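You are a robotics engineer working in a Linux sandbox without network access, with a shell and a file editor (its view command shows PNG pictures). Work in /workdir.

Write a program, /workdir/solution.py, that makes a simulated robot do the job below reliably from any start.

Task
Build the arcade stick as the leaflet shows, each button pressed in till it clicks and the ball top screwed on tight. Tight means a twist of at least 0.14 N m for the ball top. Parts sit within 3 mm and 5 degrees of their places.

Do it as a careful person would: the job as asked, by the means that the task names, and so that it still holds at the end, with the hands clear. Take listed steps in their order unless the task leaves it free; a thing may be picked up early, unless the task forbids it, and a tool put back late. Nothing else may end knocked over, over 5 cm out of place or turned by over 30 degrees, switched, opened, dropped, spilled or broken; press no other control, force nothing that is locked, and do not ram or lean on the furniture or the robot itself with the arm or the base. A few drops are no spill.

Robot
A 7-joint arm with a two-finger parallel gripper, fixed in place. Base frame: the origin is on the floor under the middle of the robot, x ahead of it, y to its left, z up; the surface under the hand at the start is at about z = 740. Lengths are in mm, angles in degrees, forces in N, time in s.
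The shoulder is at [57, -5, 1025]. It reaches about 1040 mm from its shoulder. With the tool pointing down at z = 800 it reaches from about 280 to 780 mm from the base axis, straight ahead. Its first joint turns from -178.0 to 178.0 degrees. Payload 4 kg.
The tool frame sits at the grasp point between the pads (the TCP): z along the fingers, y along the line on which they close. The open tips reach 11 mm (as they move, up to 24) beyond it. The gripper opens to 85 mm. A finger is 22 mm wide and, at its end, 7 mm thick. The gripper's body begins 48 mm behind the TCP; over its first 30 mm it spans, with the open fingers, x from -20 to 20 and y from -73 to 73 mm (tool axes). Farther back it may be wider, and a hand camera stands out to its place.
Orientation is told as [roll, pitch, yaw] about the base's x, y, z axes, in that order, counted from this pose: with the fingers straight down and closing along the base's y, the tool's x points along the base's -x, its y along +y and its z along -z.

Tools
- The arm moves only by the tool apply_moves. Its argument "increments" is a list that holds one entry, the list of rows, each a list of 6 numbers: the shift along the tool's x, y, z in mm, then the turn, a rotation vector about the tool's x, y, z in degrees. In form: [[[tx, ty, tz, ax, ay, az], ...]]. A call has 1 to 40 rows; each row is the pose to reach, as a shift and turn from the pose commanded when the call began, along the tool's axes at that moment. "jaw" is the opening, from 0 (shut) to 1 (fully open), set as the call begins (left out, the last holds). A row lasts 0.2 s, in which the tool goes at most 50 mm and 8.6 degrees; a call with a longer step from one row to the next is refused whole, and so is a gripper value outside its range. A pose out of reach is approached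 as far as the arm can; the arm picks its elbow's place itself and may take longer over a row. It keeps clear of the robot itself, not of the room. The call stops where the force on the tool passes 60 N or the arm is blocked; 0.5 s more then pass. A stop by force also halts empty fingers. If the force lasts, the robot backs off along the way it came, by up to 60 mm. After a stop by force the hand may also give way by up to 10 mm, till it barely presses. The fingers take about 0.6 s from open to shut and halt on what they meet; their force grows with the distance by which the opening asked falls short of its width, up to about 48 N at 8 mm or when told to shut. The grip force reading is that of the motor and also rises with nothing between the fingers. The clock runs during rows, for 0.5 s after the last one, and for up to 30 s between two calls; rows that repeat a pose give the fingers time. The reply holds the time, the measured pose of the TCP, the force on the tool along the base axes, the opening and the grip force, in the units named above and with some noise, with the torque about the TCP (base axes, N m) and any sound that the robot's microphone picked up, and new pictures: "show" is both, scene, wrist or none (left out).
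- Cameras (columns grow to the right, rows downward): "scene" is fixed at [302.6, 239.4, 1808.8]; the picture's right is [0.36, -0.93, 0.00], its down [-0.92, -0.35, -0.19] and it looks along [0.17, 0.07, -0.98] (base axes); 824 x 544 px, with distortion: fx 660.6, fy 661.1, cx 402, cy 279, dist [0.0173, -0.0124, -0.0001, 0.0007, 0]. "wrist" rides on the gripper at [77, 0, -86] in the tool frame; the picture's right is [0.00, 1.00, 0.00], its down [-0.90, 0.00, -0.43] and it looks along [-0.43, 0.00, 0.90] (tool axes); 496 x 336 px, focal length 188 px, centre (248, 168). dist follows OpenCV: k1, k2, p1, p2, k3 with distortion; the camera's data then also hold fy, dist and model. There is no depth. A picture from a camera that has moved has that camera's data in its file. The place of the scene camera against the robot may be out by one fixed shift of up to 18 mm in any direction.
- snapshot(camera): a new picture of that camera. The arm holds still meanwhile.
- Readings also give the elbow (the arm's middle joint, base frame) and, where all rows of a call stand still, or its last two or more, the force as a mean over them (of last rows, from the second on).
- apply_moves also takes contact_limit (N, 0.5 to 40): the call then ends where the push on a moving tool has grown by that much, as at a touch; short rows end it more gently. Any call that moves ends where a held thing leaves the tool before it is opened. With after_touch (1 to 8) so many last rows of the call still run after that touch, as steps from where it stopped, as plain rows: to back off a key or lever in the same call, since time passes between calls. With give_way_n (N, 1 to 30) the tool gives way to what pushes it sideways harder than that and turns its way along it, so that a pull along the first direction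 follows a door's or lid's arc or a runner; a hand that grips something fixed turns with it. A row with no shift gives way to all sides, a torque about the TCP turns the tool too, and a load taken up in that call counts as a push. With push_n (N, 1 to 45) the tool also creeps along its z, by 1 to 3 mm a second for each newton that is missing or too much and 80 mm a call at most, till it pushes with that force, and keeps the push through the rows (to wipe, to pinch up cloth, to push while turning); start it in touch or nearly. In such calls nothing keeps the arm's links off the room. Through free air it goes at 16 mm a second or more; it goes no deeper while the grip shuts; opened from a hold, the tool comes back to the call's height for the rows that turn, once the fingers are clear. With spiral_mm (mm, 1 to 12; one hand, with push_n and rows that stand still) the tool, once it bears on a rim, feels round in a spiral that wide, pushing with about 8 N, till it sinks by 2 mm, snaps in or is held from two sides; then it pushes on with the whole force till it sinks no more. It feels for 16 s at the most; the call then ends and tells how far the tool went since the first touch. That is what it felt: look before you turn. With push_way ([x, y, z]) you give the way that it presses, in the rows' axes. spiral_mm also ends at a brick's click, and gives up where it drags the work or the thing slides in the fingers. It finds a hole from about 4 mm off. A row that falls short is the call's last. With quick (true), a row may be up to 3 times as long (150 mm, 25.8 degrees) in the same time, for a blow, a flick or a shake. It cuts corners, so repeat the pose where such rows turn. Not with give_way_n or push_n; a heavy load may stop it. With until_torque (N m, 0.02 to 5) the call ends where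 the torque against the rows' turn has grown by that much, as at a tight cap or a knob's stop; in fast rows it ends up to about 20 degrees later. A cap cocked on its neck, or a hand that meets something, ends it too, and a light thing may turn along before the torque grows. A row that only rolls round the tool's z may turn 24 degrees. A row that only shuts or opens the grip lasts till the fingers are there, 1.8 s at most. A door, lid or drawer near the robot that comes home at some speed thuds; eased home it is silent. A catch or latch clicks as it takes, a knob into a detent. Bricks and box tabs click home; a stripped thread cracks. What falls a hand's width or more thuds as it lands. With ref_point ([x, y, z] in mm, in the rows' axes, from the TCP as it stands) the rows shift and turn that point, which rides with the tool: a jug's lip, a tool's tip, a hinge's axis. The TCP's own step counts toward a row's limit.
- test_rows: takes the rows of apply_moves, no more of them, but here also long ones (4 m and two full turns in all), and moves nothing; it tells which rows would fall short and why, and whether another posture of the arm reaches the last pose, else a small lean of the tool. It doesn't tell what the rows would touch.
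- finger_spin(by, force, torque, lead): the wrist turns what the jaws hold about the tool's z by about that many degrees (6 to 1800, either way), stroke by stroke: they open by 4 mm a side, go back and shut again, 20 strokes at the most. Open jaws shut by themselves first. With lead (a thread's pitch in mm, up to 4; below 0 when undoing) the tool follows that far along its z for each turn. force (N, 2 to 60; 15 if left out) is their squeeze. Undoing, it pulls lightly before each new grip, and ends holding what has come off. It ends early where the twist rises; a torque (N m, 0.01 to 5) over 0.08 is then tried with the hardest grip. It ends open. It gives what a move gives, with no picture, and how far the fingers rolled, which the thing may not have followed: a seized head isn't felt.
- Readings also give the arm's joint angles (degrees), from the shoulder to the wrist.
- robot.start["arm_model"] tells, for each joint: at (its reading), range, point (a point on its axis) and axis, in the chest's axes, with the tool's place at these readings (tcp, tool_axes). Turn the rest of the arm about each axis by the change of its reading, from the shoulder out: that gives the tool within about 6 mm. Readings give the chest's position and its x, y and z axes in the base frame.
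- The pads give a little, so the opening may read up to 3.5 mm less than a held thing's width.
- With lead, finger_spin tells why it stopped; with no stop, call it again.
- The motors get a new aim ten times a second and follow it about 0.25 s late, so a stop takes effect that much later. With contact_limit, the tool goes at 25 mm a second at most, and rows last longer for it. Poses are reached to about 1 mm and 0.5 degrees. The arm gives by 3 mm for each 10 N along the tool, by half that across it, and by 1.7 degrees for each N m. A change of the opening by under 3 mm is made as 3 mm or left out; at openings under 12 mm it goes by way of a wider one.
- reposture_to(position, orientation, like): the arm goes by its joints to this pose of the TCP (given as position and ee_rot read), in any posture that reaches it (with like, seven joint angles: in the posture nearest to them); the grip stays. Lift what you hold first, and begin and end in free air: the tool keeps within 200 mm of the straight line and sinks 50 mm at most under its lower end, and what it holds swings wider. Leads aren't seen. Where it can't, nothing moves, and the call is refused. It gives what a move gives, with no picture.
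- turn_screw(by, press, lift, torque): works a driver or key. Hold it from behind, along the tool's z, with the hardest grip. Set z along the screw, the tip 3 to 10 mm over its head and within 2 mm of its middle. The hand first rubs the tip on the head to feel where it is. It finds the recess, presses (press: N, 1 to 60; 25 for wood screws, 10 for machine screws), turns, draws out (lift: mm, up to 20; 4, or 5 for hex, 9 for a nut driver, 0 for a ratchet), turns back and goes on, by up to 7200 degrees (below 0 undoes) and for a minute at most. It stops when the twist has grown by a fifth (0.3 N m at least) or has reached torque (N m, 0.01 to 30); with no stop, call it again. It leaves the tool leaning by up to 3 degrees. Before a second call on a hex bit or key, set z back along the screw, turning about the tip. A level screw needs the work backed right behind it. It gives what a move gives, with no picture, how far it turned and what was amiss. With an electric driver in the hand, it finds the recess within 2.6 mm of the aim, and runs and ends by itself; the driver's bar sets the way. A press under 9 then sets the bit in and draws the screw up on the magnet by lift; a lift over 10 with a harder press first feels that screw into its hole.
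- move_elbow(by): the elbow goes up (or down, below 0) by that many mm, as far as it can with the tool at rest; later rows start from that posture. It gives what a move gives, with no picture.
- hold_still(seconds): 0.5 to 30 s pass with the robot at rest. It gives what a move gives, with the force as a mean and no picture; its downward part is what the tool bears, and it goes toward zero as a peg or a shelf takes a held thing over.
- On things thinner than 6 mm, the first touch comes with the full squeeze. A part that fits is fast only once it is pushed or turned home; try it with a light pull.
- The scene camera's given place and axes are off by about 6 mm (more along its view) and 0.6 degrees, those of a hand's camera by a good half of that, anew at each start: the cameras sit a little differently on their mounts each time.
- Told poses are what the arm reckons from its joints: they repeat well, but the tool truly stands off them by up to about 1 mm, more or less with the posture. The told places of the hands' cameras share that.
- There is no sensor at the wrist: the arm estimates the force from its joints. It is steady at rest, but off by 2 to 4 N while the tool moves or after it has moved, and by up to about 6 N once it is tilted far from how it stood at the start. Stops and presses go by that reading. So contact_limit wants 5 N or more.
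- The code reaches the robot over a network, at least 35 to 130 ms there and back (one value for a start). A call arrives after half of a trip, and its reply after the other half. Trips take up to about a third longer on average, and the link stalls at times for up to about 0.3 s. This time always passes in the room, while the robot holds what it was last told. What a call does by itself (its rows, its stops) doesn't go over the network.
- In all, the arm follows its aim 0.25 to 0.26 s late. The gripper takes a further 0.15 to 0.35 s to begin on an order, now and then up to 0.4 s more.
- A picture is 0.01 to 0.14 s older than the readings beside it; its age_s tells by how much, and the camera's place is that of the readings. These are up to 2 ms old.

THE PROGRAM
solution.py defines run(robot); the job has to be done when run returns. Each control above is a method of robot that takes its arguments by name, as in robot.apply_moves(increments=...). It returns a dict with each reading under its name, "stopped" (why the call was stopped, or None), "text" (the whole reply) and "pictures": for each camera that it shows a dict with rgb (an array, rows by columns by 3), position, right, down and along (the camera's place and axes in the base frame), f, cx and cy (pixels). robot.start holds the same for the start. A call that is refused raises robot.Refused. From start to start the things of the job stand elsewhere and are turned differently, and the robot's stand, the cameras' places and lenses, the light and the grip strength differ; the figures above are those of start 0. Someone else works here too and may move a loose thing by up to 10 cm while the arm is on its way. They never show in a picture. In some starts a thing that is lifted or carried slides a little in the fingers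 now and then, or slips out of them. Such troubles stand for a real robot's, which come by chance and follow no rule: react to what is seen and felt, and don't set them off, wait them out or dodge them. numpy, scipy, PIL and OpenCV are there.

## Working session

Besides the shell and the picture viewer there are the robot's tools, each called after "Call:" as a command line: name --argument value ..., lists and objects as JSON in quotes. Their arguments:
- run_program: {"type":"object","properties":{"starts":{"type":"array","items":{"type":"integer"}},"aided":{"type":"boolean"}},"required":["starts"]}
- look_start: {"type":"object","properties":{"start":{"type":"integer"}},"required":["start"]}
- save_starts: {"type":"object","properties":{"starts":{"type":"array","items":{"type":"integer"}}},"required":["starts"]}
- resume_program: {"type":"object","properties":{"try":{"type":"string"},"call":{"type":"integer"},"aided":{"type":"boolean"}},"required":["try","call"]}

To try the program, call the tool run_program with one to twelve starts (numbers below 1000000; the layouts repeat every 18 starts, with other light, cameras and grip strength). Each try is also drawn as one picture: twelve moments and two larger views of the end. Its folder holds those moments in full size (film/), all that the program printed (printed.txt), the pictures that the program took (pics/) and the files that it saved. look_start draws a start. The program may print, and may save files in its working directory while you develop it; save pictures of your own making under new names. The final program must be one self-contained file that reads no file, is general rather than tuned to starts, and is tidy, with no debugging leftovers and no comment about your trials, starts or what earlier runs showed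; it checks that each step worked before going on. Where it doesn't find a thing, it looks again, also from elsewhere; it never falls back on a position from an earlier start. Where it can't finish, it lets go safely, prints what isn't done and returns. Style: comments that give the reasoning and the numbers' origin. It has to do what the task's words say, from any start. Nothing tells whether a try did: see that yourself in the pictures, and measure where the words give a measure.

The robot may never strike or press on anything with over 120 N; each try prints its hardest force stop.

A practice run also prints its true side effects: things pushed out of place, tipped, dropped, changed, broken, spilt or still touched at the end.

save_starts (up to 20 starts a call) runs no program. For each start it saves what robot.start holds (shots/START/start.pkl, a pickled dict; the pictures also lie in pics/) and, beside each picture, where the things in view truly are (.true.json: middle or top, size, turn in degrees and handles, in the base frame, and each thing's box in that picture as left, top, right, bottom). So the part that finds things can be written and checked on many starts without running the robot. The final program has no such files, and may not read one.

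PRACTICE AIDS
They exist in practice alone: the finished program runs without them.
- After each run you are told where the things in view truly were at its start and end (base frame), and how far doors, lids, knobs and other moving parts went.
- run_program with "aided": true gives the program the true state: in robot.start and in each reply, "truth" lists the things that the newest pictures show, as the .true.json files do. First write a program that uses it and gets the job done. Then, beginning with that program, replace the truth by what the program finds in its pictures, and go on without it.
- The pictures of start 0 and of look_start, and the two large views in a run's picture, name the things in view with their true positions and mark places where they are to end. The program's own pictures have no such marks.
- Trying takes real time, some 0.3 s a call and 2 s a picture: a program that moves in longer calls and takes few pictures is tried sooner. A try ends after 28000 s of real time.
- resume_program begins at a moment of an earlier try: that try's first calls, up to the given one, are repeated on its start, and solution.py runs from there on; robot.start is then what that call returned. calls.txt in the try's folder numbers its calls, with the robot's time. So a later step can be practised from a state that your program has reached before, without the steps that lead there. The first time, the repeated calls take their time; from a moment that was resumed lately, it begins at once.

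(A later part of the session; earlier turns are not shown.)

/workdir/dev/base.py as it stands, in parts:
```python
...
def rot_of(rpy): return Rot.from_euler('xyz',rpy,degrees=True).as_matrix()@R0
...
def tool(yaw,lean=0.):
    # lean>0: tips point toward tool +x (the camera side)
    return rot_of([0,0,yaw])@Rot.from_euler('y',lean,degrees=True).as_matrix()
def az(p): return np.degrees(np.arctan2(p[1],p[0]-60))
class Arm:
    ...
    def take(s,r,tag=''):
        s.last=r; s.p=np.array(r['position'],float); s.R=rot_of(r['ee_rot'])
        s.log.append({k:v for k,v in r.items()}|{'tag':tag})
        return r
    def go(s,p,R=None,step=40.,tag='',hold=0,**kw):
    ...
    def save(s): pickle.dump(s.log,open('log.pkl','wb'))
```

Call:
run_program --starts '[0]' --aided true

```text
start 0: the program ran to its end; ended at 53 s after 27 calls; force stops 0; side effects: none; picture: runs/003_start0/film.png
truly, at the start (base frame, mm): arcade stick case middle [431.0, 389.0, 784.0], turned -45.0 degrees; shaft sleeve middle [300.0, 571.0, 753.0], turned -16.0 degrees; dust washer middle [200.0, 605.0, 762.0], turned -34.0 degrees; red button middle [649.0, 252.0, 752.0], turned -152.0 degrees; yellow button middle [598.0, 150.0, 752.0], turned -161.0 degrees; green button middle [300.0, 298.0, 752.0], turned -178.0 degrees; blue button middle [610.0, 430.0, 752.0], turned -131.0 degrees; green button middle [710.0, 65.0, 752.0], turned 45.0 degrees; blue button middle [562.0, 228.0, 752.0], turned 105.0 degrees; red button middle [662.0, 90.0, 752.0], turned 37.0 degrees; yellow button middle [480.0, 170.0, 752.0], turned -42.0 degrees; white button middle [64.0, 520.0, 752.0], turned -131.0 degrees; white button middle [358.0, 666.0, 752.0], turned -122.0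 degrees; white button middle [227.0, 373.0, 752.0], turned -79.0 degrees; ball top middle [267.0, 697.0, 757.0], turned -1.0 degrees
truly, at the end (base frame, mm): arcade stick case middle [431.0, 389.0, 784.0], turned -45.0 degrees; shaft sleeve middle [300.0, 571.0, 753.0], turned -16.0 degrees; dust washer middle [200.0, 605.0, 762.0], turned -34.0 degrees; red button middle [649.0, 252.0, 752.0], turned -152.0 degrees; yellow button middle [598.0, 150.0, 752.0], turned -161.0 degrees; green button middle [300.0, 298.0, 752.0], turned -178.0 degrees; blue button middle [610.0, 430.0, 752.0], turned -131.0 degrees; green button middle [710.0, 65.0, 752.0], turned 45.0 degrees; blue button middle [562.0, 228.0, 752.0], turned 105.0 degrees; red button middle [662.0, 90.0, 752.0], turned 37.0 degrees; yellow button middle [480.0, 170.0, 752.0], turned -42.0 degrees; white button middle [64.0, 520.0, 752.0], turned -131.0 degrees; white button middle [358.0, 666.0, 752.0], turned -122.0 degrees; white button middle [227.0, 373.0, 752.0], turned -79.0 degrees; ball top middle [267.0, 697.0, 757.0], turned -1.0 degrees
d': None, 'text': 'would fall short: row 2 (row 2: joint 4 at its end (1 is at the shoulder); short by 222.0 mm and 0.0 degrees; no clear posture reaches the last pose from here)', 'would fall short': 'row 2 (row 2: joint 4 at its end (1 is at the shoulder); short by 222.0 mm and 0.0 degrees; no clear posture reaches the last pose from here)', 'truth': [{'name': 'arcade stick case', 'centre': [431.0, 389.0, 784.0], 'size': [300.0, 200.0, 88.0], 'yaw': -45.0, 'tilt': 0, 'foot_top_z': [740.0, 828.0]}, {'name': 'shaft sleeve', 'centre': [300.0, 571.0, 753.0], 'size': [13.0, 12.0, 26.0], 'yaw': -16.0, 'tilt': 0, 'foot_top_z': [740.0, 766.0]}, {'name': 'dust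 washer', 'centre': [200.0, 605.0, 762.0], 'size': [38.0, 36.0, 2.0], 'yaw': -34.0, 'tilt': 0, 'foot_top_z': [761.0, 763.0]}, {'name': 'red button', 'centre': [649.0, 252.0, 752.0], 'size': [33.0, 33.0, 25.0], 'yaw': -152.0, 'tilt': 0, 'foot_top_z': [740.0, 765.0]}, {'name': 'yellow button', 'centre': [598.0, 150.0, 752.0], 'size': [33.0, 33.0, 25.0], 'yaw': -161.0, 'tilt': 0, 'foot_top_z': [740.0, 765.0]}, {'name': 'green button', 'centre': [300.0, 298.0, 752.0], 'size': [33.0, 33.0, 25.0], 'yaw': -178.0, 'tilt': 0, 'foot_top_z': [740.0, 765.0]}, {'name': 'blue button', 'centre': [610.0, 430.0, 752.0], 'size': [33.0, 33.0, 25.0], 'yaw': -131.0, 'tilt': 0, 'foot_top_z': [740.0, 765.0]}, {'name': 'green button', 'centre': [710.0, 65.0, 752.0], 'size': [33.0, 33.0, 25.0], 'yaw': 45.0, 'tilt': 0, 'foot_top_z': [740.0, 765.0]}, {'name': 'blue button', 'centre': [562.0, 228.0, 752.0], 'size': [33.0, 33.0, 25.0], 'yaw': 105.0, 'tilt': 0, 'foot_top_z': [740.0, 765.0]}, {'name': 'red button', 'centre': [662.0, 90.0, 752.0], 'size': [33.0, 33.0, 25.0], 'yaw': 37.0, 'tilt': 0, 'foot_top_z': [740.0, 765.0]}, {'name': 'yellow button', 'centre': [480.0, 170.0, 752.0], 'size': [33.0, 33.0, 25.0], 'yaw': -42.0, 'tilt': 0, 'foot_top_z': [740.0, 765.0]}, {'name': 'white button', 'centre': [64.0, 520.0, 752.0], 'size': [27.0, 27.0, 25.0], 'yaw': -131.0, 'tilt': 0, 'foot_top_z': [740.0, 765.0]}, {'name': 'white button', 'centre': [358.0, 666.0, 752.0], 'size': [27.0, 27.0, 25.0], 'yaw': -122.0, 'tilt': 0, 'foot_top_z': [740.0, 765.0]}, {'name': 'white button', 'centre': [227.0, 373.0, 752.0], 'size': [27.0, 27.0, 25.0], 'yaw': -79.0, 'tilt': 0, 'foot_top_z': [740.0, 765.0]}, {'name': 'ball top', 'centre': [267.0, 697.0, 757.0], 'size': [35.0, 35.0, 34.0], 'yaw': -1.0, 'tilt': 0, 'foot_top_z':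 [740.0, 774.0]}], 'pictures': {}}
```

```bash
cd /workdir; ls runs/003_start0 runs/003_start0/pics; cut -c1-260 runs/003_start0/printed.txt; cat runs/003_start0/calls.txt | cut -c1-200 | head -8
cat > dev/sheet.py <<'E'
import sys, cv2, numpy as np, os
out=sys.argv[1]; k=float(sys.argv[2]); cols=int(sys.argv[3]); fs=sys.argv[4:]
ims=[]
for f in fs:
    im=cv2.imread(f); im=cv2.resize(im,(int(496*k),int(496*k*im.shape[0]/im.shape[1])),interpolation=cv2.INTER_CUBIC)
    c=np.zeros((int(336*k),int(496*k),3),np.uint8); h=min(c.shape[0],im.shape[0]); c[:h]=im[:h]
    cv2.putText(c,os.path.basename(f)[:-4],(4,14),0,.5,(0,0,255),1); ims.append(c)
while len(ims)%cols: ims.append(ims[0]*0)
cv2.imwrite(out,np.vstack([np.hstack(ims[i:i+cols]) for i in range(0,len(ims),cols)]))
E
python3 dev/sheet.py dev/s.png 1.3 3 $(ls runs/003_start0/pics/*wrist.png | tail -12)
```

```text
runs/003_start0:
calls.txt
film
film.png
log.pkl
pics
printed.txt
solution.py

runs/003_start0/pics:
000_scene.json
000_scene.png
000_wrist.json
000_wrist.png
004_wrist.json
004_wrist.png
006_wrist.json
006_wrist.png
009_wrist.json
009_wrist.png
010_wrist.json
010_wrist.png
011_wrist.json
011_wrist.png
015_wrist.json
015_wrist.png
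019_wrist.json
019_wrist.png
023_wrist.json
023_wrist.png
027_wrist.json
027_wrist.png
031_wrist.json
031_wrist.png
032_wrist.json
032_wrist.png
033_scene.json
033_scene.png
033_wrist.json
033_wrist.png
time_s: 8.2
position: [370.8, 329.4, 1000.5]
ee_rot: [0.1, 0.2, -133.4]
wrist_force: [-0.3, -0.3, -0.8]
wrist_torque: [0.01, -0.05, -0.02]
gripper_width: 85.0
grasp_force: 0.1
joint angles: [41.1, 22.1, -8.0, 87.7, 3.3, 70.3, -3.0]
elbow: [182.1, 100.0, 1415.1]
chest position: [-0.0, -0.1, 1024.8]
chest axes: [[1.0, 0.0, 0.0], [0.0, 1.0, 0.0], [0.0, 0.0, 1.0]]
case err [ 0.1 -0.4 -0.9] [-0.1  -0.1   0.36] q [42.3, 38.5, -6.8, 79.5, 4.9, 62.3, -3.9] F [0.7, 0.0, -0.5] w 85.0 0.1 None 9.5
case err [-0.1 -0.2  0.2] [ 0.1  -0.3   0.06] q [52.0, 38.0, 10.4, 80.1, -7.6, 62.6, -64.0] F [0.2, 0.8, 1.2] w 85.0 0.0 None 12.0
case err [0.2 0.3 0. ] [-0.   -0.2  -0.14] q [32.9, 40.6, -24.1, 79.0, 17.4, 64.1, 57.0] F [1.0, 0.4, -1.2] w 85.0 0.0 None 16.3
taken dict_keys(['stopped', 'text', 'taken', 'truth', 'pictures'])
case2 err [-0.1 -0.6 -0.3] [-0.   -0.2  -0.04] q [36.9, 41.9, -5.8, 82.2, 4.8, 56.4, 2.5] F [-0.4, 0.5, 0.1] w 85.0 0.0 None 19.2
case2 err [-0.5  0.3  0.9] [ 0.    0.1  -0.04] q [50.4, 42.1, -5.8, 81.4, 4.6, 56.6, -10.9] F [-0.8, 0.4, -0.2] w 85.0 0.3 None 21.0
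 err [-0.2 -0.6  0. ] [ 0.1  0.  -0. ] q [50.2, 39.0, -6.1, 78.4, 4.3, 62.7, -10.6] F [0.0, 0.7, -0.5] w 85.0 0.1 None 21.9
 err [ 1.   0.3 -0.9] [ 0.  -0.1  0.3] q [62.6, 50.0, -10.5, 56.9, 8.4, 73.8, -4.8] F [-0.9, 1.2, -0.4] w 85.0 0.1 None 24.1
shaft sleeve err [0.4 0.8 0.4] [-0.   0.  -0.1] q [62.7, 56.0, -9.8, 63.6, 9.3, 61.2, -5.8] F [0.3, 0.3, -0.1] w 85.0 0.1 None 26.4
 err [-1.2 -1.   0.5] [0. 0. 0.] q [62.7, 49.8, -10.6, 57.2, 8.4, 73.8, -5.0] F [0.5, 1.4, -1.9] w 85.0 0.0 None 27.6
 err [ 0.4  0.1 -0.3] [-0.2   0.1  -0.33] q [71.6, 50.2, -12.6, 56.8, 10.3, 73.8, -5.4] F [0.0, 1.9, -0.5] w 85.0 0.0 None 28.9
dust washer err [-0.2 -0.4 -0.1] [-0.  -0.   0.1] q [71.7, 56.2, -11.8, 63.7, 11.4, 61.0, -6.6] F [0.0, 0.8, -0.8] w 85.0 0.1 None 30.5
 err [ 0.3  0.5 -1.6] [0. 0. 0.] q [71.6, 50.2, -12.7, 57.1, 10.3, 73.6, -5.5] F [-1.3, 1.0, -0.1] w 85.0 0.0 None 32.5
 err [ -8.3 -12.4   0. ] [-0.1   0.3  -0.24] q [73.5, 74.2, -10.0, 3.3, 9.9, 102.2, -0.4] F [-0.9, -0.1, 0.7] w 85.0 0.0 None 34.5
ball top err [-0.3  0.2 -0.1] [0. 0. 0.] q [72.5, 78.0, -9.8, 13.0, 9.7, 88.8, -1.0] F [0.9, 0.1, -0.5] w 85.0 0.0 None 36.3
 err [ -0.7  -1.7 -44.4] [0.  0.4 0. ] q [73.3, 78.2, -8.1, 2.2, 8.1, 98.9, 0.1] F [0.0, 0.2, 0.2] w 85.0 0.0 None 37.9
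 err [ 1.1 -0.7 -0.8] [ 0.2   0.2  -0.12] q [57.0, 24.0, -11.3, 106.4, 5.8, 49.9, -5.2] F [-1.4, 1.6, -0.1] w 85.0 0.0 None 41.1
white button err [ 0.2 -0.1  0.6] [-0.1 -0.1  0. ] q [59.1, 34.7, -9.1, 112.4, 9.1, 33.4, -8.2] F [-0.5, 0.3, -0.8] w 85.0 0.0 None 43.5
 err [0.3 0.6 0.7] [ 0.   0.1 -0. ] q [56.7, 24.0, -12.0, 106.1, 6.2, 50.3, -5.7] F [-1.1, 1.3, -0.6] w 85.0 0.1 None 44.8
 err [ 0.4 -0.7 -0.8] [ 0.1  -0.3   0.04] q [25.0, 28.5, 4.7, 97.8, -2.9, 54.1, 2.9] F [-0.5, 1.8, -0.2] w 85.0 0.0 None 47.2
yellow button err [1.1 0.4 1.6] [ 0.2  0.3 -0. ] q [24.0, 37.8, 3.4, 103.7, -3.9, 38.6, 3.9] F [0.9, 0.7, 3.1] w 85.0 0.6 None 48.8
jaw err [-1.1  0.  -1.7] [-0.4 -0.3 -0.3] q [24.4, 38.1, 3.7, 103.9, -3.6, 38.3, 3.5] F [-0.9, 1.9, -0.4] w 38.1 0.1 None 50.8
jaw err [-0.2  0.1  0.3] [0. 0. 0.] q [24.4, 38.0, 3.7, 103.6, -3.5, 38.8, 3.5] F [-0.8, 0.5, -0.8] w 0.0 38.2 None 52.8
time_s: 52.8
position: [479.8, 170.1, 800.3]
ee_rot: [0.1, -0.3, -157.7]
wrist_force: [-0.8, 0.5, -0.8]
mean force: [-0.78, 0.55, -0.73]
wrist_torque: [-0.06, -0.19, -0.05]
gripper_width: 0.0
grasp_force: 38.2
joint angles: [24.4, 38.0, 3.7, 103.6, -3.5, 38.8, 3.5]
elbow: [297.8, 102.0, 1355.9]
joints allow a turn about the tool's z of: [230.0, -230.0]
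chest position: [-0.0, -0.1, 1024.8]
chest axes: [[1.0, 0.0, 0.0], [0.0, 1.0, 0.0], [0.0, 0.0, 1.0]]
{'stopped': None, 'text': 'would fall short: row 2 (row 2: joint 4 at its end (1 is at the shoulder); short by 222.0 mm and 0.0 degrees; no clear posture reaches the last pose from here)', 'would fall short': 'row 2 (row 2: joint 4 at its end (1 is at the shou
1 8.2 s reposture_to
2 9.5 s apply_moves
3 9.6 s snapshot
4 12.0 s apply_moves
5 12.1 s snapshot
6 16.3 s apply_moves
7 16.4 s snapshot
8 19.2 s apply_moves
```

View /workdir/dev/s.png

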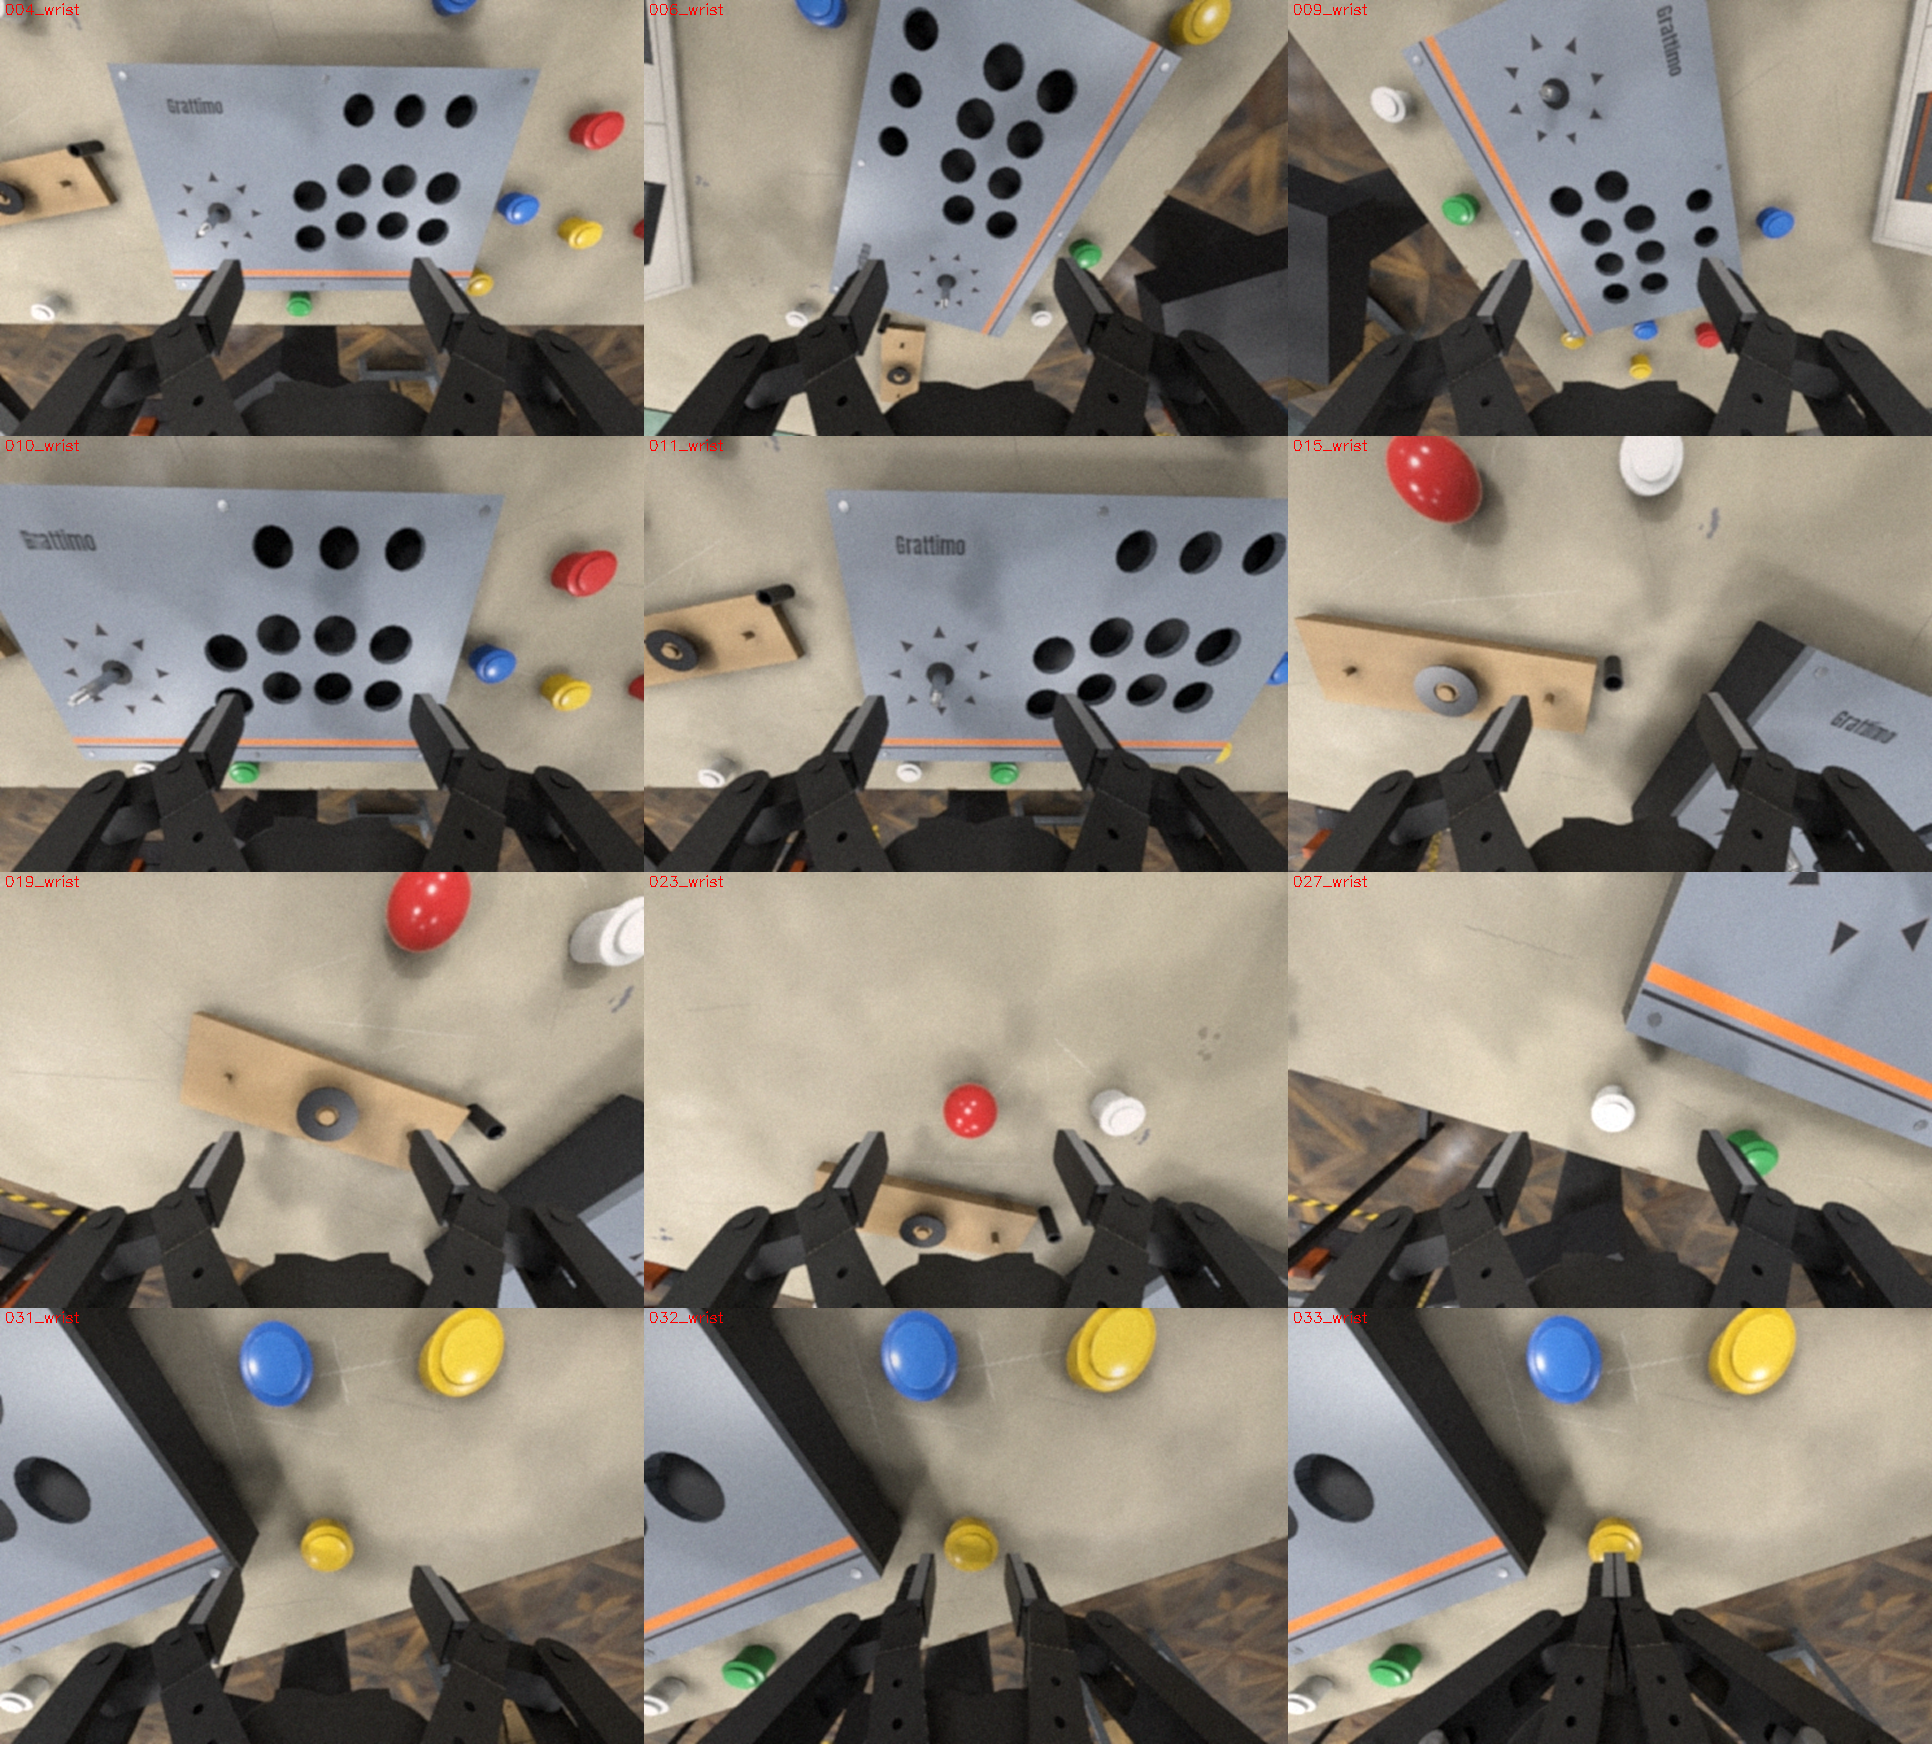

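```bash
cd /workdir; cat > dev/geo.py <<'E'
import numpy as np, cv2, pickle, sys
from scipy.spatial.transform import Rotation as Rot
from scipy.optimize import least_squares
from scipy import ndimage as ndi
sys.path.insert(0,'dev')
from base import *
log=pickle.load(open('runs/003_start0/log.pkl','rb'))
views=[]
for l in log:
    if 'wrist' in l.get('pictures',{}):
        w=l['pictures']['wrist']
        if 'position' in l:
            R=rot_of(l['ee_rot']); p=np.array(l['position'])
            C=np.array([w['right'],w['down'],w['along']]).T
            print(l['tag'],np.round(R.T@(w['position']-p),2),np.round(Rot.from_matrix(R.T@C).as_rotvec(degrees=True),2),w['age_s'])
        if l['tag'] in('case','case2'): views.append(w)
def cam(w,d=np.zeros(6)):
    C=np.array([w['right'],w['down'],w['along']]).T
    u,_,vt=np.linalg.svd(C); C=u@vt
    return w['position']+C@d[:3], C@Rot.from_rotvec(d[3:6],degrees=True).as_matrix()
def proj(w,P,d=np.zeros(6)):
    o,C=cam(w,d); q=(P-o)@C
    return q[...,:2]/q[...,2:]*w['f']+[w['cx'],w['cy']]
def back(w,uv,z,d=np.zeros(6)):
    o,C=cam(w,d); r=np.c_[(uv-[w['cx'],w['cy']])/w['f'],np.ones(len(uv))]@C.T
    return o+r*((z-o[2])/r[:,2])[:,None]
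Rc=Rot.from_euler('z',-45,degrees=True).as_matrix()
for z in (780,785,790):
  print(z)
  for w in views[:3]:
    g=w['rgb'].mean(2); lab,n=ndi.label(g<60)
    out=[]
    for i in range(1,n+1):
        m=lab==i
        if 150<m.sum()<1500:
            yy,xx=np.nonzero(m); P=(back(w,np.c_[xx,yy]+0.,z)-[431,389,0])@Rc
            c=(P.max(0)+P.min(0))/2
            if abs(c[0])<150 and abs(c[1])<100: out.append((round(c[0],1),round(c[1],1),round(np.ptp(P[:,0]),1)))
    print(np.array(sorted(out)).tolist())
E
python3 dev/geo.py
```

```text
 [ 77.4   -0.25 -85.2 ] [-20.   -19.85  88.32] 0.03
case2 [ 76.53  -0.53 -84.77] [-19.92 -20.02  88.32] 0.042
case2 [ 76.32   0.09 -84.77] [-19.81 -20.06  88.33] 0.033
shaft sleeve [ 76.17  -0.13 -85.13] [-19.87 -20.03  88.37] 0.042
dust washer [ 76.58  -0.46 -85.07] [-19.81 -19.97  88.28] 0.031
ball top [ 76.5   -0.21 -85.1 ] [-19.8  -19.99  88.31] 0.027
white button [ 76.35  -0.36 -85.17] [-19.79 -20.01  88.28] 0.033
yellow button [ 76.23   0.15 -85.2 ] [-19.86 -20.12  88.3 ] 0.049
jaw [ 76.29   0.17 -85.2 ] [-19.87 -20.11  88.32] 0.03
jaw [ 76.62  -0.13 -85.2 ] [-19.87 -20.12  88.31] 0.044
780
[[-11.0, -42.1, 26.4], [-11.0, 0.3, 26.6], [26.1, 70.6, 21.2], [26.6, 15.3, 27.0], [26.8, -28.0, 25.9], [65.1, 15.5, 25.5], [65.2, 70.9, 20.5], [65.7, -27.2, 25.6], [103.6, 71.2, 19.4], [104.1, 10.3, 24.9], [104.9, -32.7, 25.3]]
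[[-15.3, 1.2, 26.8], [-15.1, -42.0, 26.7], [22.1, 71.6, 22.0], [22.8, 16.0, 27.7], [23.0, -27.4, 27.7], [61.4, 71.8, 22.3], [62.1, 16.2, 28.2], [62.3, -27.1, 28.0], [100.6, 72.1, 22.5], [101.1, 10.2, 28.3], [101.6, -32.9, 28.6]]
[[-91.3, -13.1, 19.3], [-9.5, 3.8, 26.1], [-8.7, -38.9, 26.5], [27.6, 74.0, 19.4], [27.9, 18.5, 24.4], [28.7, -24.6, 25.2], [66.4, 18.9, 22.8], [67.0, 74.1, 19.5], [67.3, -24.2, 23.9], [105.6, 12.7, 22.2], [107.0, -29.9, 24.5]]
785
[[-10.8, -39.2, 25.7], [-10.7, 2.2, 26.0], [25.4, 70.7, 20.7], [26.0, 16.8, 26.4], [26.2, -25.4, 25.2], [63.5, 17.0, 24.9], [63.6, 71.0, 20.0], [64.1, -24.7, 24.9], [101.0, 71.3, 18.9], [101.5, 11.9, 24.3], [102.3, -30.0, 24.7]]
[[-13.2, 1.9, 26.1], [-13.0, -40.3, 26.1], [23.3, 70.5, 21.5], [24.0, 16.3, 27.0], [24.2, -26.0, 27.0], [61.7, 70.8, 21.7], [62.3, 16.5, 27.5], [62.5, -25.8, 27.3], [99.9, 71.0, 21.9], [100.4, 10.6, 27.6], [100.9, -31.4, 27.9]]
[[-90.8, -12.2, 18.8], [-11.0, 4.3, 25.5], [-10.3, -37.4, 25.9], [25.2, 72.8, 18.9], [25.4, 18.7, 23.8], [26.3, -23.5, 24.6], [63.0, 19.1, 22.3], [63.6, 72.9, 19.1], [63.9, -23.0, 23.3], [101.2, 13.0, 21.7], [102.6, -28.6, 23.9]]
790
[[-10.6, -36.3, 25.1], [-10.5, 4.1, 25.3], [24.8, 70.8, 20.1], [25.3, 18.3, 25.7], [25.5, -22.9, 24.6], [61.9, 18.4, 24.3], [61.9, 71.1, 19.5], [62.4, -22.2, 24.3], [98.5, 71.4, 18.4], [98.9, 13.5, 23.7], [99.7, -27.3, 24.1]]
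[[-11.0, 2.5, 25.5], [-10.8, -38.6, 25.4], [24.5, 69.4, 21.0], [25.2, 16.5, 26.3], [25.4, -24.7, 26.3], [61.9, 69.7, 21.2], [62.6, 16.7, 26.8], [62.8, -24.5, 26.6], [99.2, 69.9, 21.4], [99.6, 11.0, 27.0], [100.2, -29.9, 27.2]]
[[-90.4, -11.3, 18.4], [-12.6, 4.8, 24.8], [-11.8, -35.9, 25.2], [22.7, 71.6, 18.5], [22.9, 18.8, 23.2], [23.8, -22.3, 23.9], [59.6, 19.2, 21.7], [60.2, 71.6, 18.6], [60.4, -21.8, 22.7], [96.8, 13.2, 21.1], [98.2, -27.3, 23.3]]
```

```bash
cd /workdir; cat >> dev/geo.py <<'E'
print('-----')
H=np.array([[-11,-38],[-11,3],[25,17],[25,-24],[62,17],[62,-24],[100,11],[100,-30],[24,71],[62,71],[99,71]],float); rad=np.array([14.]*8+[11.5]*3)
def edges(w,c,r,d,span):
    g=cv2.GaussianBlur(w['rgb'].astype(np.float32).mean(2),(0,0),.6)
    a=np.linspace(0,2*np.pi,48,endpoint=False); u=np.c_[np.cos(a),np.sin(a),0*a]
    p=proj(w,c+r*u,d); t=np.roll(p,-1,0)-np.roll(p,1,0); n=np.c_[t[:,1],-t[:,0]]; n/=np.linalg.norm(n,axis=1)[:,None]
    n*=np.sign(((p-p.mean(0))*n).sum(1))[:,None]
    s=np.arange(-span,span+.01,.25); q=p[:,None]+s[None,:,None]*n[:,None]
    v=ndi.map_coordinates(g,[q[...,1],q[...,0]],order=3,cval=0)
    dv=np.gradient(v,axis=1); k=dv[:,1:-1].argmax(1)+1; i=np.arange(len(k))
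    a_,b_,c_=dv[i,k-1],dv[i,k],dv[i,k+1]; off=.5*(a_-c_)/np.minimum(a_-2*b_+c_,-1e-6)
    ok=(b_>4)&(abs(off)<1)&(p[:,0]>4)&(p[:,0]<492)&(p[:,1]>4)&(p[:,1]<195)
    return (p+(s[k]+off*.25)[:,None]*n)[ok]
x=np.r_[np.zeros(6),788,H.ravel(),14,11.5,1.]
for it,span in enumerate((5,4,2,2)):
    obs=[]
    for w in views:
        for j in range(11):
            c=np.array([431,389,0])+Rc@np.r_[x[7+2*j:9+2*j],x[6]]
            e=edges(w,c,x[29+(j>7)],x[:6],span)
            if len(e)>24: obs.append((w,j,e))
    def res(x):
        out=[]
        for w,j,e in obs:
            e=(e-[248,168])/x[31]+[248,168]
            P=(back(w,e,x[6],x[:6])-[431,389,0])@Rc
            out.append(np.linalg.norm(P[:,:2]-x[7+2*j:9+2*j],axis=1)-x[29+(j>7)])
        return np.r_[np.concatenate(out),x[:3]*.3,(x[31]-1)*1]
    s=least_squares(res,x,loss='soft_l1',f_scale=.2); x=s.x
    print(len(obs),np.std(s.fun),np.round(x[:7],2),np.round(x[29:],3))
print(np.round(x[7:29].reshape(-1,2),2))
E
python3 dev/geo.py | sed -n '/-----/,$p'
```

```text
-----
45 0.2545279534710959 [-1.8400e+00 -4.9000e-01 -1.7000e-01  2.0000e-02  9.0000e-02  6.8000e-01
  7.8758e+02] [14.152 11.24   0.994]
43 0.26339118089440977 [-1.8100e+00 -3.8000e-01 -1.0000e-01  3.0000e-02  8.0000e-02  6.9000e-01
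  7.8777e+02] [14.156 11.239  0.992]
43 0.2521140781062377 [-1.7500e+00 -3.3000e-01 -9.0000e-02  3.0000e-02  6.0000e-02  7.0000e-01
  7.8791e+02] [14.156 11.233  0.992]
43 0.25171097006833687 [-1.7500e+00 -3.1000e-01 -8.0000e-02  3.0000e-02  6.0000e-02  7.0000e-01
  7.8794e+02] [14.155 11.229  0.991]
[[-12.34 -38.53]
 [-12.22   3.62]
 [ 24.89  17.62]
 [ 24.72 -24.46]
 [ 62.93  17.53]
 [ 62.88 -24.61]
 [100.9   11.34]
 [100.97 -30.79]
 [ 25.    71.53]
 [ 63.03  71.4 ]
 [101.1   71.31]]
```

```bash
cd /workdir; cat > dev/e2.py <<'E'
def side(a,p,yaw,elev=22,dist=95,lean=-55,tag=''):
    R=tool(yaw,lean); h=tool(yaw)[:,0]
    cam=np.array(p)+dist*(h*np.cos(np.radians(elev))+np.array([0,0,1])*np.sin(np.radians(elev)))
    t=cam-R@[77,0,-86]
    a.go([*a.p[:2],900]); a.go([*t[:2],900],R); a.go(t,R,tag=tag,show='wrist',hold=2,step=25)
def run(robot):
    a=Arm(robot)
    try:
        T={}
        for t in robot.start['truth']: T.setdefault(t['name'],[]).append(t)
        c=np.array(T['arcade stick case'][0]['centre']); A=az(c)
        a.take(robot.reposture_to(position=[c[0]-60,c[1]-60,1000.],orientation=[0,0,float(A-180)],like=[A,30,0,80,0,70,0]))
        g=lambda n,k=0: np.array(T[n][k]['centre'])
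        Rc=Rot.from_euler('z',T['arcade stick case'][0]['yaw'],degrees=True).as_matrix()
        sh=np.array([*c[:2],0])+Rc@[-90,-12,808]
        side(a,sh,A-90,tag='shaft',elev=28)
        side(a,g('shaft sleeve'),A-90,tag='sleeve',elev=30)
        side(a,g('dust washer'),A-110,tag='washer',elev=28)
        p=g('ball top')
        a.go([*a.p[:2],900]); a.go([*p[:2],880],tool(az(p)-180,25)); a.go([*p[:2],800],tag='ball',show='wrist',hold=2)
        a.go([*p[:2],880]); a.go([p[0],p[1]-100,900],tool(az(p)-180,10))
        for yw in (-90,-30):
            side(a,p,az(p)-180+yw+30,tag='ball',elev=50,lean=-10,dist=130) if 0 else None
        side(a,g('white button',0),az(g('white button',0))-90,tag='white',elev=25)
        side(a,g('green button',1),az(g('green button',1))-270,tag='green',elev=25)
        a.go([*a.p[:2],900])
    finally: a.save()
E
cat dev/base.py dev/e2.py > solution.py; python3 -c "
import json
for i in (11,14):
    for t in json.load(open(f'shots/{i}/pics/000_scene.true.json'))['things']: print(t) if 'ball' in t['name'] or 'peg' in t['name'] or i==11 and ('white' in t['name'] or 'green' in t['name']) else 0"
```

```text
{'name': 'green button', 'centre': [648.0, 11.0, 752.0], 'size': [33.0, 33.0, 25.0], 'yaw': 164.0, 'tilt': 0, 'foot_top_z': [740.0, 765.0], 'box': [549, 357, 569, 376]}
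{'name': 'green button', 'centre': [472.0, 107.0, 752.0], 'size': [33.0, 33.0, 25.0], 'yaw': 23.0, 'tilt': 0, 'foot_top_z': [740.0, 765.0], 'box': [442, 338, 460, 356]}
{'name': 'white button', 'centre': [272.0, 255.0, 752.0], 'size': [27.0, 27.0, 25.0], 'yaw': 83.0, 'tilt': 0, 'foot_top_z': [740.0, 765.0], 'box': [318, 297, 332, 312]}
{'name': 'white button', 'centre': [44.0, 657.0, 752.0], 'size': [27.0, 27.0, 25.0], 'yaw': -52.0, 'tilt': 0, 'foot_top_z': [740.0, 765.0], 'box': [155, 148, 172, 162]}
{'name': 'white button', 'centre': [135.0, 560.0, 752.0], 'size': [27.0, 27.0, 25.0], 'yaw': -175.0, 'tilt': 0, 'foot_top_z': [740.0, 765.0], 'box': [211, 177, 225, 191]}
{'name': 'ball top', 'centre': [129.0, 765.0, 756.0], 'size': [35.0, 35.0, 34.0], 'yaw': 31.0, 'tilt': 104, 'foot_top_z': [731.0, 781.0], 'box': [184, 90, 201, 107]}
{'name': 'peg block', 'centre': [217.0, 685.0, 752.0], 'size': [180.0, 60.0, 25.0], 'yaw': -6.0, 'tilt': 0, 'foot_top_z': [740.0, 765.0], 'box': [198, 100, 289, 144]}
{'name': 'ball top', 'centre': [229.0, 841.0, 756.0], 'size': [35.0, 35.0, 34.0], 'yaw': 128.0, 'tilt': 104, 'foot_top_z': [731.0, 781.0], 'box': [318, 134, 335, 152]}
{'name': 'peg block', 'centre': [235.0, 672.0, 752.0], 'size': [180.0, 60.0, 25.0], 'yaw': -56.0, 'tilt': 0, 'foot_top_z': [740.0, 765.0], 'box': [281, 167, 351, 233]}
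```

Call:
run_program --starts '[11]' --aided true

```text
start 11: the program ran to its end; ended at 39 s after 22 calls; force stops 0; side effects: none; picture: runs/004_start11/film.png
truly, at the start (base frame, mm): arcade stick case middle [360.0, 389.0, 784.0], turned -45.0 degrees; shaft sleeve middle [232.0, 518.0, 753.0], turned -111.0 degrees; dust washer middle [217.0, 685.0, 762.0], turned -6.0 degrees; red button middle [532.0, 192.0, 752.0], turned 74.0 degrees; yellow button middle [597.0, 315.0, 752.0], turned -82.0 degrees; green button middle [648.0, 11.0, 752.0], turned 164.0 degrees; blue button middle [691.0, 168.0, 752.0], turned -7.0 degrees; green button middle [472.0, 107.0, 752.0], turned 23.0 degrees; blue button middle [348.0, 187.0, 752.0], turned -20.0 degrees; red button middle [598.0, 59.0, 752.0], turned -6.0 degrees; yellow button middle [641.0, 243.0, 752.0], turned -164.0 degrees; white button middle [272.0, 255.0, 752.0], turned 83.0 degrees; white button middle [44.0, 657.0, 752.0], turned -52.0 degrees; white button middle [135.0, 560.0, 752.0], turned -175.0 degrees; ball top middle [129.0, 765.0, 756.0], turned 31.0 degrees; peg block middle [217.0, 685.0, 752.0], turned -6.0 degrees
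truly, at the end (base frame, mm): arcade stick case middle [360.0, 389.0, 784.0], turned -45.0 degrees; shaft sleeve middle [232.0, 518.0, 753.0], turned -111.0 degrees; dust washer middle [217.0, 685.0, 762.0], turned -6.0 degrees; red button middle [532.0, 192.0, 752.0], turned 74.0 degrees; yellow button middle [597.0, 315.0, 752.0], turned -82.0 degrees; green button middle [648.0, 11.0, 752.0], turned 164.0 degrees; blue button middle [691.0, 168.0, 752.0], turned -7.0 degrees; green button middle [472.0, 107.0, 752.0], turned 23.0 degrees; blue button middle [348.0, 187.0, 752.0], turned -20.0 degrees; red button middle [598.0, 59.0, 752.0], turned -6.0 degrees; yellow button middle [641.0, 243.0, 752.0], turned -164.0 degrees; white button middle [44.0, 657.0, 752.0], turned -52.0 degrees; white button middle [135.0, 560.0, 752.0], turned -175.0 degrees; ball top middle [129.0, 765.0, 756.0], turned 31.0 degrees; leaflet middle [579.0, 583.0, 873.0], turned -42.0 degrees
[0.79 0.21 0.45] [0.15 0.2  0.03] q [80.4, 57.0, -8.1, 75.6, 48.6, 89.7, 35.5] F [-1.7, 0.1, 2.6] w 85.1 0.0 None 11.5
 err [ 0.1 -0.5 -0.1] [-0.08  0.2  -0.06] q [80.3, 53.8, -8.4, 75.3, 48.4, 92.1, 38.0] F [-2.8, 0.7, 1.9] w 85.1 0.0 None 12.3
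 err [-0.81  0.35 -1.  ] [ 0.18 -0.2   0.26] q [87.1, 63.1, -8.1, 53.9, 46.8, 103.8, 42.9] F [-1.4, -0.3, 1.9] w 85.1 0.0 None 13.6
sleeve err [0.89 0.05 0.45] [-0.33 -0.2  -0.02] q [87.2, 70.1, -7.8, 55.0, 46.8, 97.5, 37.8] F [-1.5, 0.7, 3.5] w 85.1 0.0 None 15.4
 err [-0.2 -0.3  0.1] [0.  0.1 0. ] q [87.1, 62.6, -7.8, 54.8, 46.8, 103.0, 43.0] F [-1.9, 0.3, 1.7] w 85.1 0.1 None 16.6
 err [  17.25 -110.44   -0.2 ] [-11.5    0.21  -8.02] q [91.1, 77.3, 12.1, 19.7, 32.6, 117.5, 58.2] F [-0.6, 0.5, 1.0] w 85.1 0.0 None 18.1
washer err [  17.05 -108.24   78.85] [-11.45   0.11  -7.89] q [93.0, 78.7, 28.4, 17.6, 18.5, 117.6, 61.8] F [-1.1, 1.0, 1.3] w 85.1 0.0 None 19.3
 err [ 0.   0.  -0.6] [-0.1  0.  -0. ] q [93.0, 78.7, 28.4, 17.6, 18.5, 117.6, 61.8] F [-1.1, 0.8, 1.4] w 85.1 0.0 None 20.1
 err [ 116.9 -207.5   18.4] [-14.3  -70.68 -51.57] q [94.5, 79.0, 45.1, 16.8, 1.2, 117.0, 62.1] F [-1.1, 0.9, 1.8] w 85.1 0.0 None 21.3
ball err [ 110.9 -198.5   96.2] [-1.16  1.01 -0.06] q [95.2, 80.2, 54.1, 14.5, -7.7, 117.6, 63.1] F [-2.4, 0.7, 2.6] w 85.1 0.0 None 22.4
 err [ 109.6 -197.1   15.3] [-0.31  0.17  0.33] q [94.4, 79.7, 44.0, 14.2, 1.4, 117.3, 61.0] F [-2.1, -0.1, 2.5] w 85.1 0.1 None 23.7
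 err [-1.1  0.  -0.1] [ 0.03  0.1  -0.15] q [93.6, 49.4, 21.9, 60.2, -19.4, 63.4, 12.0] F [1.9, -0.8, 1.1] w 85.1 0.0 None 26.5
 err [0.4 0.1 0.1] [ 0.02 -0.1  -0.1 ] q [93.6, 49.4, 21.9, 60.1, -19.4, 63.5, 12.1] F [1.8, -0.6, 1.0] w 85.1 0.0 None 27.4
 err [-0.63 -0.47  0.8 ] [0.31 0.2  0.15] q [105.2, 40.3, 30.4, 115.8, 32.6, 61.1, 39.1] F [-1.4, 0.8, 2.4] w 85.1 0.1 None 30.5
white err [ 0.37 -0.47 -0.3 ] [ 0.   -0.   -0.14] q [103.6, 54.1, 27.9, 116.2, 31.3, 49.3, 32.1] F [-1.1, -0.4, 2.4] w 85.1 0.1 None 32.4
 err [-0.6  0.   0.4] [-0.1  0.3 -0. ] q [105.6, 40.2, 30.8, 116.2, 32.7, 60.5, 39.3] F [-1.5, -0.1, 1.7] w 85.1 0.1 None 33.6
 err [-130.03   77.7     0.2 ] [89.33  0.45 62.33] q [66.6, 32.1, -23.5, 144.9, 86.5, 67.3, 5.8] F [-2.3, -1.3, 2.5] w 85.1 0.0 None 37.0
green err [-130.03   77.9    94.3 ] [89.42  0.45 62.39] q [66.7, 32.1, -23.4, 144.8, 86.4, 67.3, 5.8] F [-2.4, -1.3, 2.8] w 85.1 0.0 None 37.8
 err [ 0.1 -0.1  0.2] [0. 0. 0.] q [66.7, 32.1, -23.4, 144.8, 86.4, 67.3, 5.8] F [-2.5, -1.6, 2.8] w 85.1 0.0 None 38.7
```

```bash
cd /workdir; python3 dev/sheet.py dev/s.png 1.9 2 $(ls runs/004_start11/pics/*wrist.png | tail -6)
```

```text
(no output)
```

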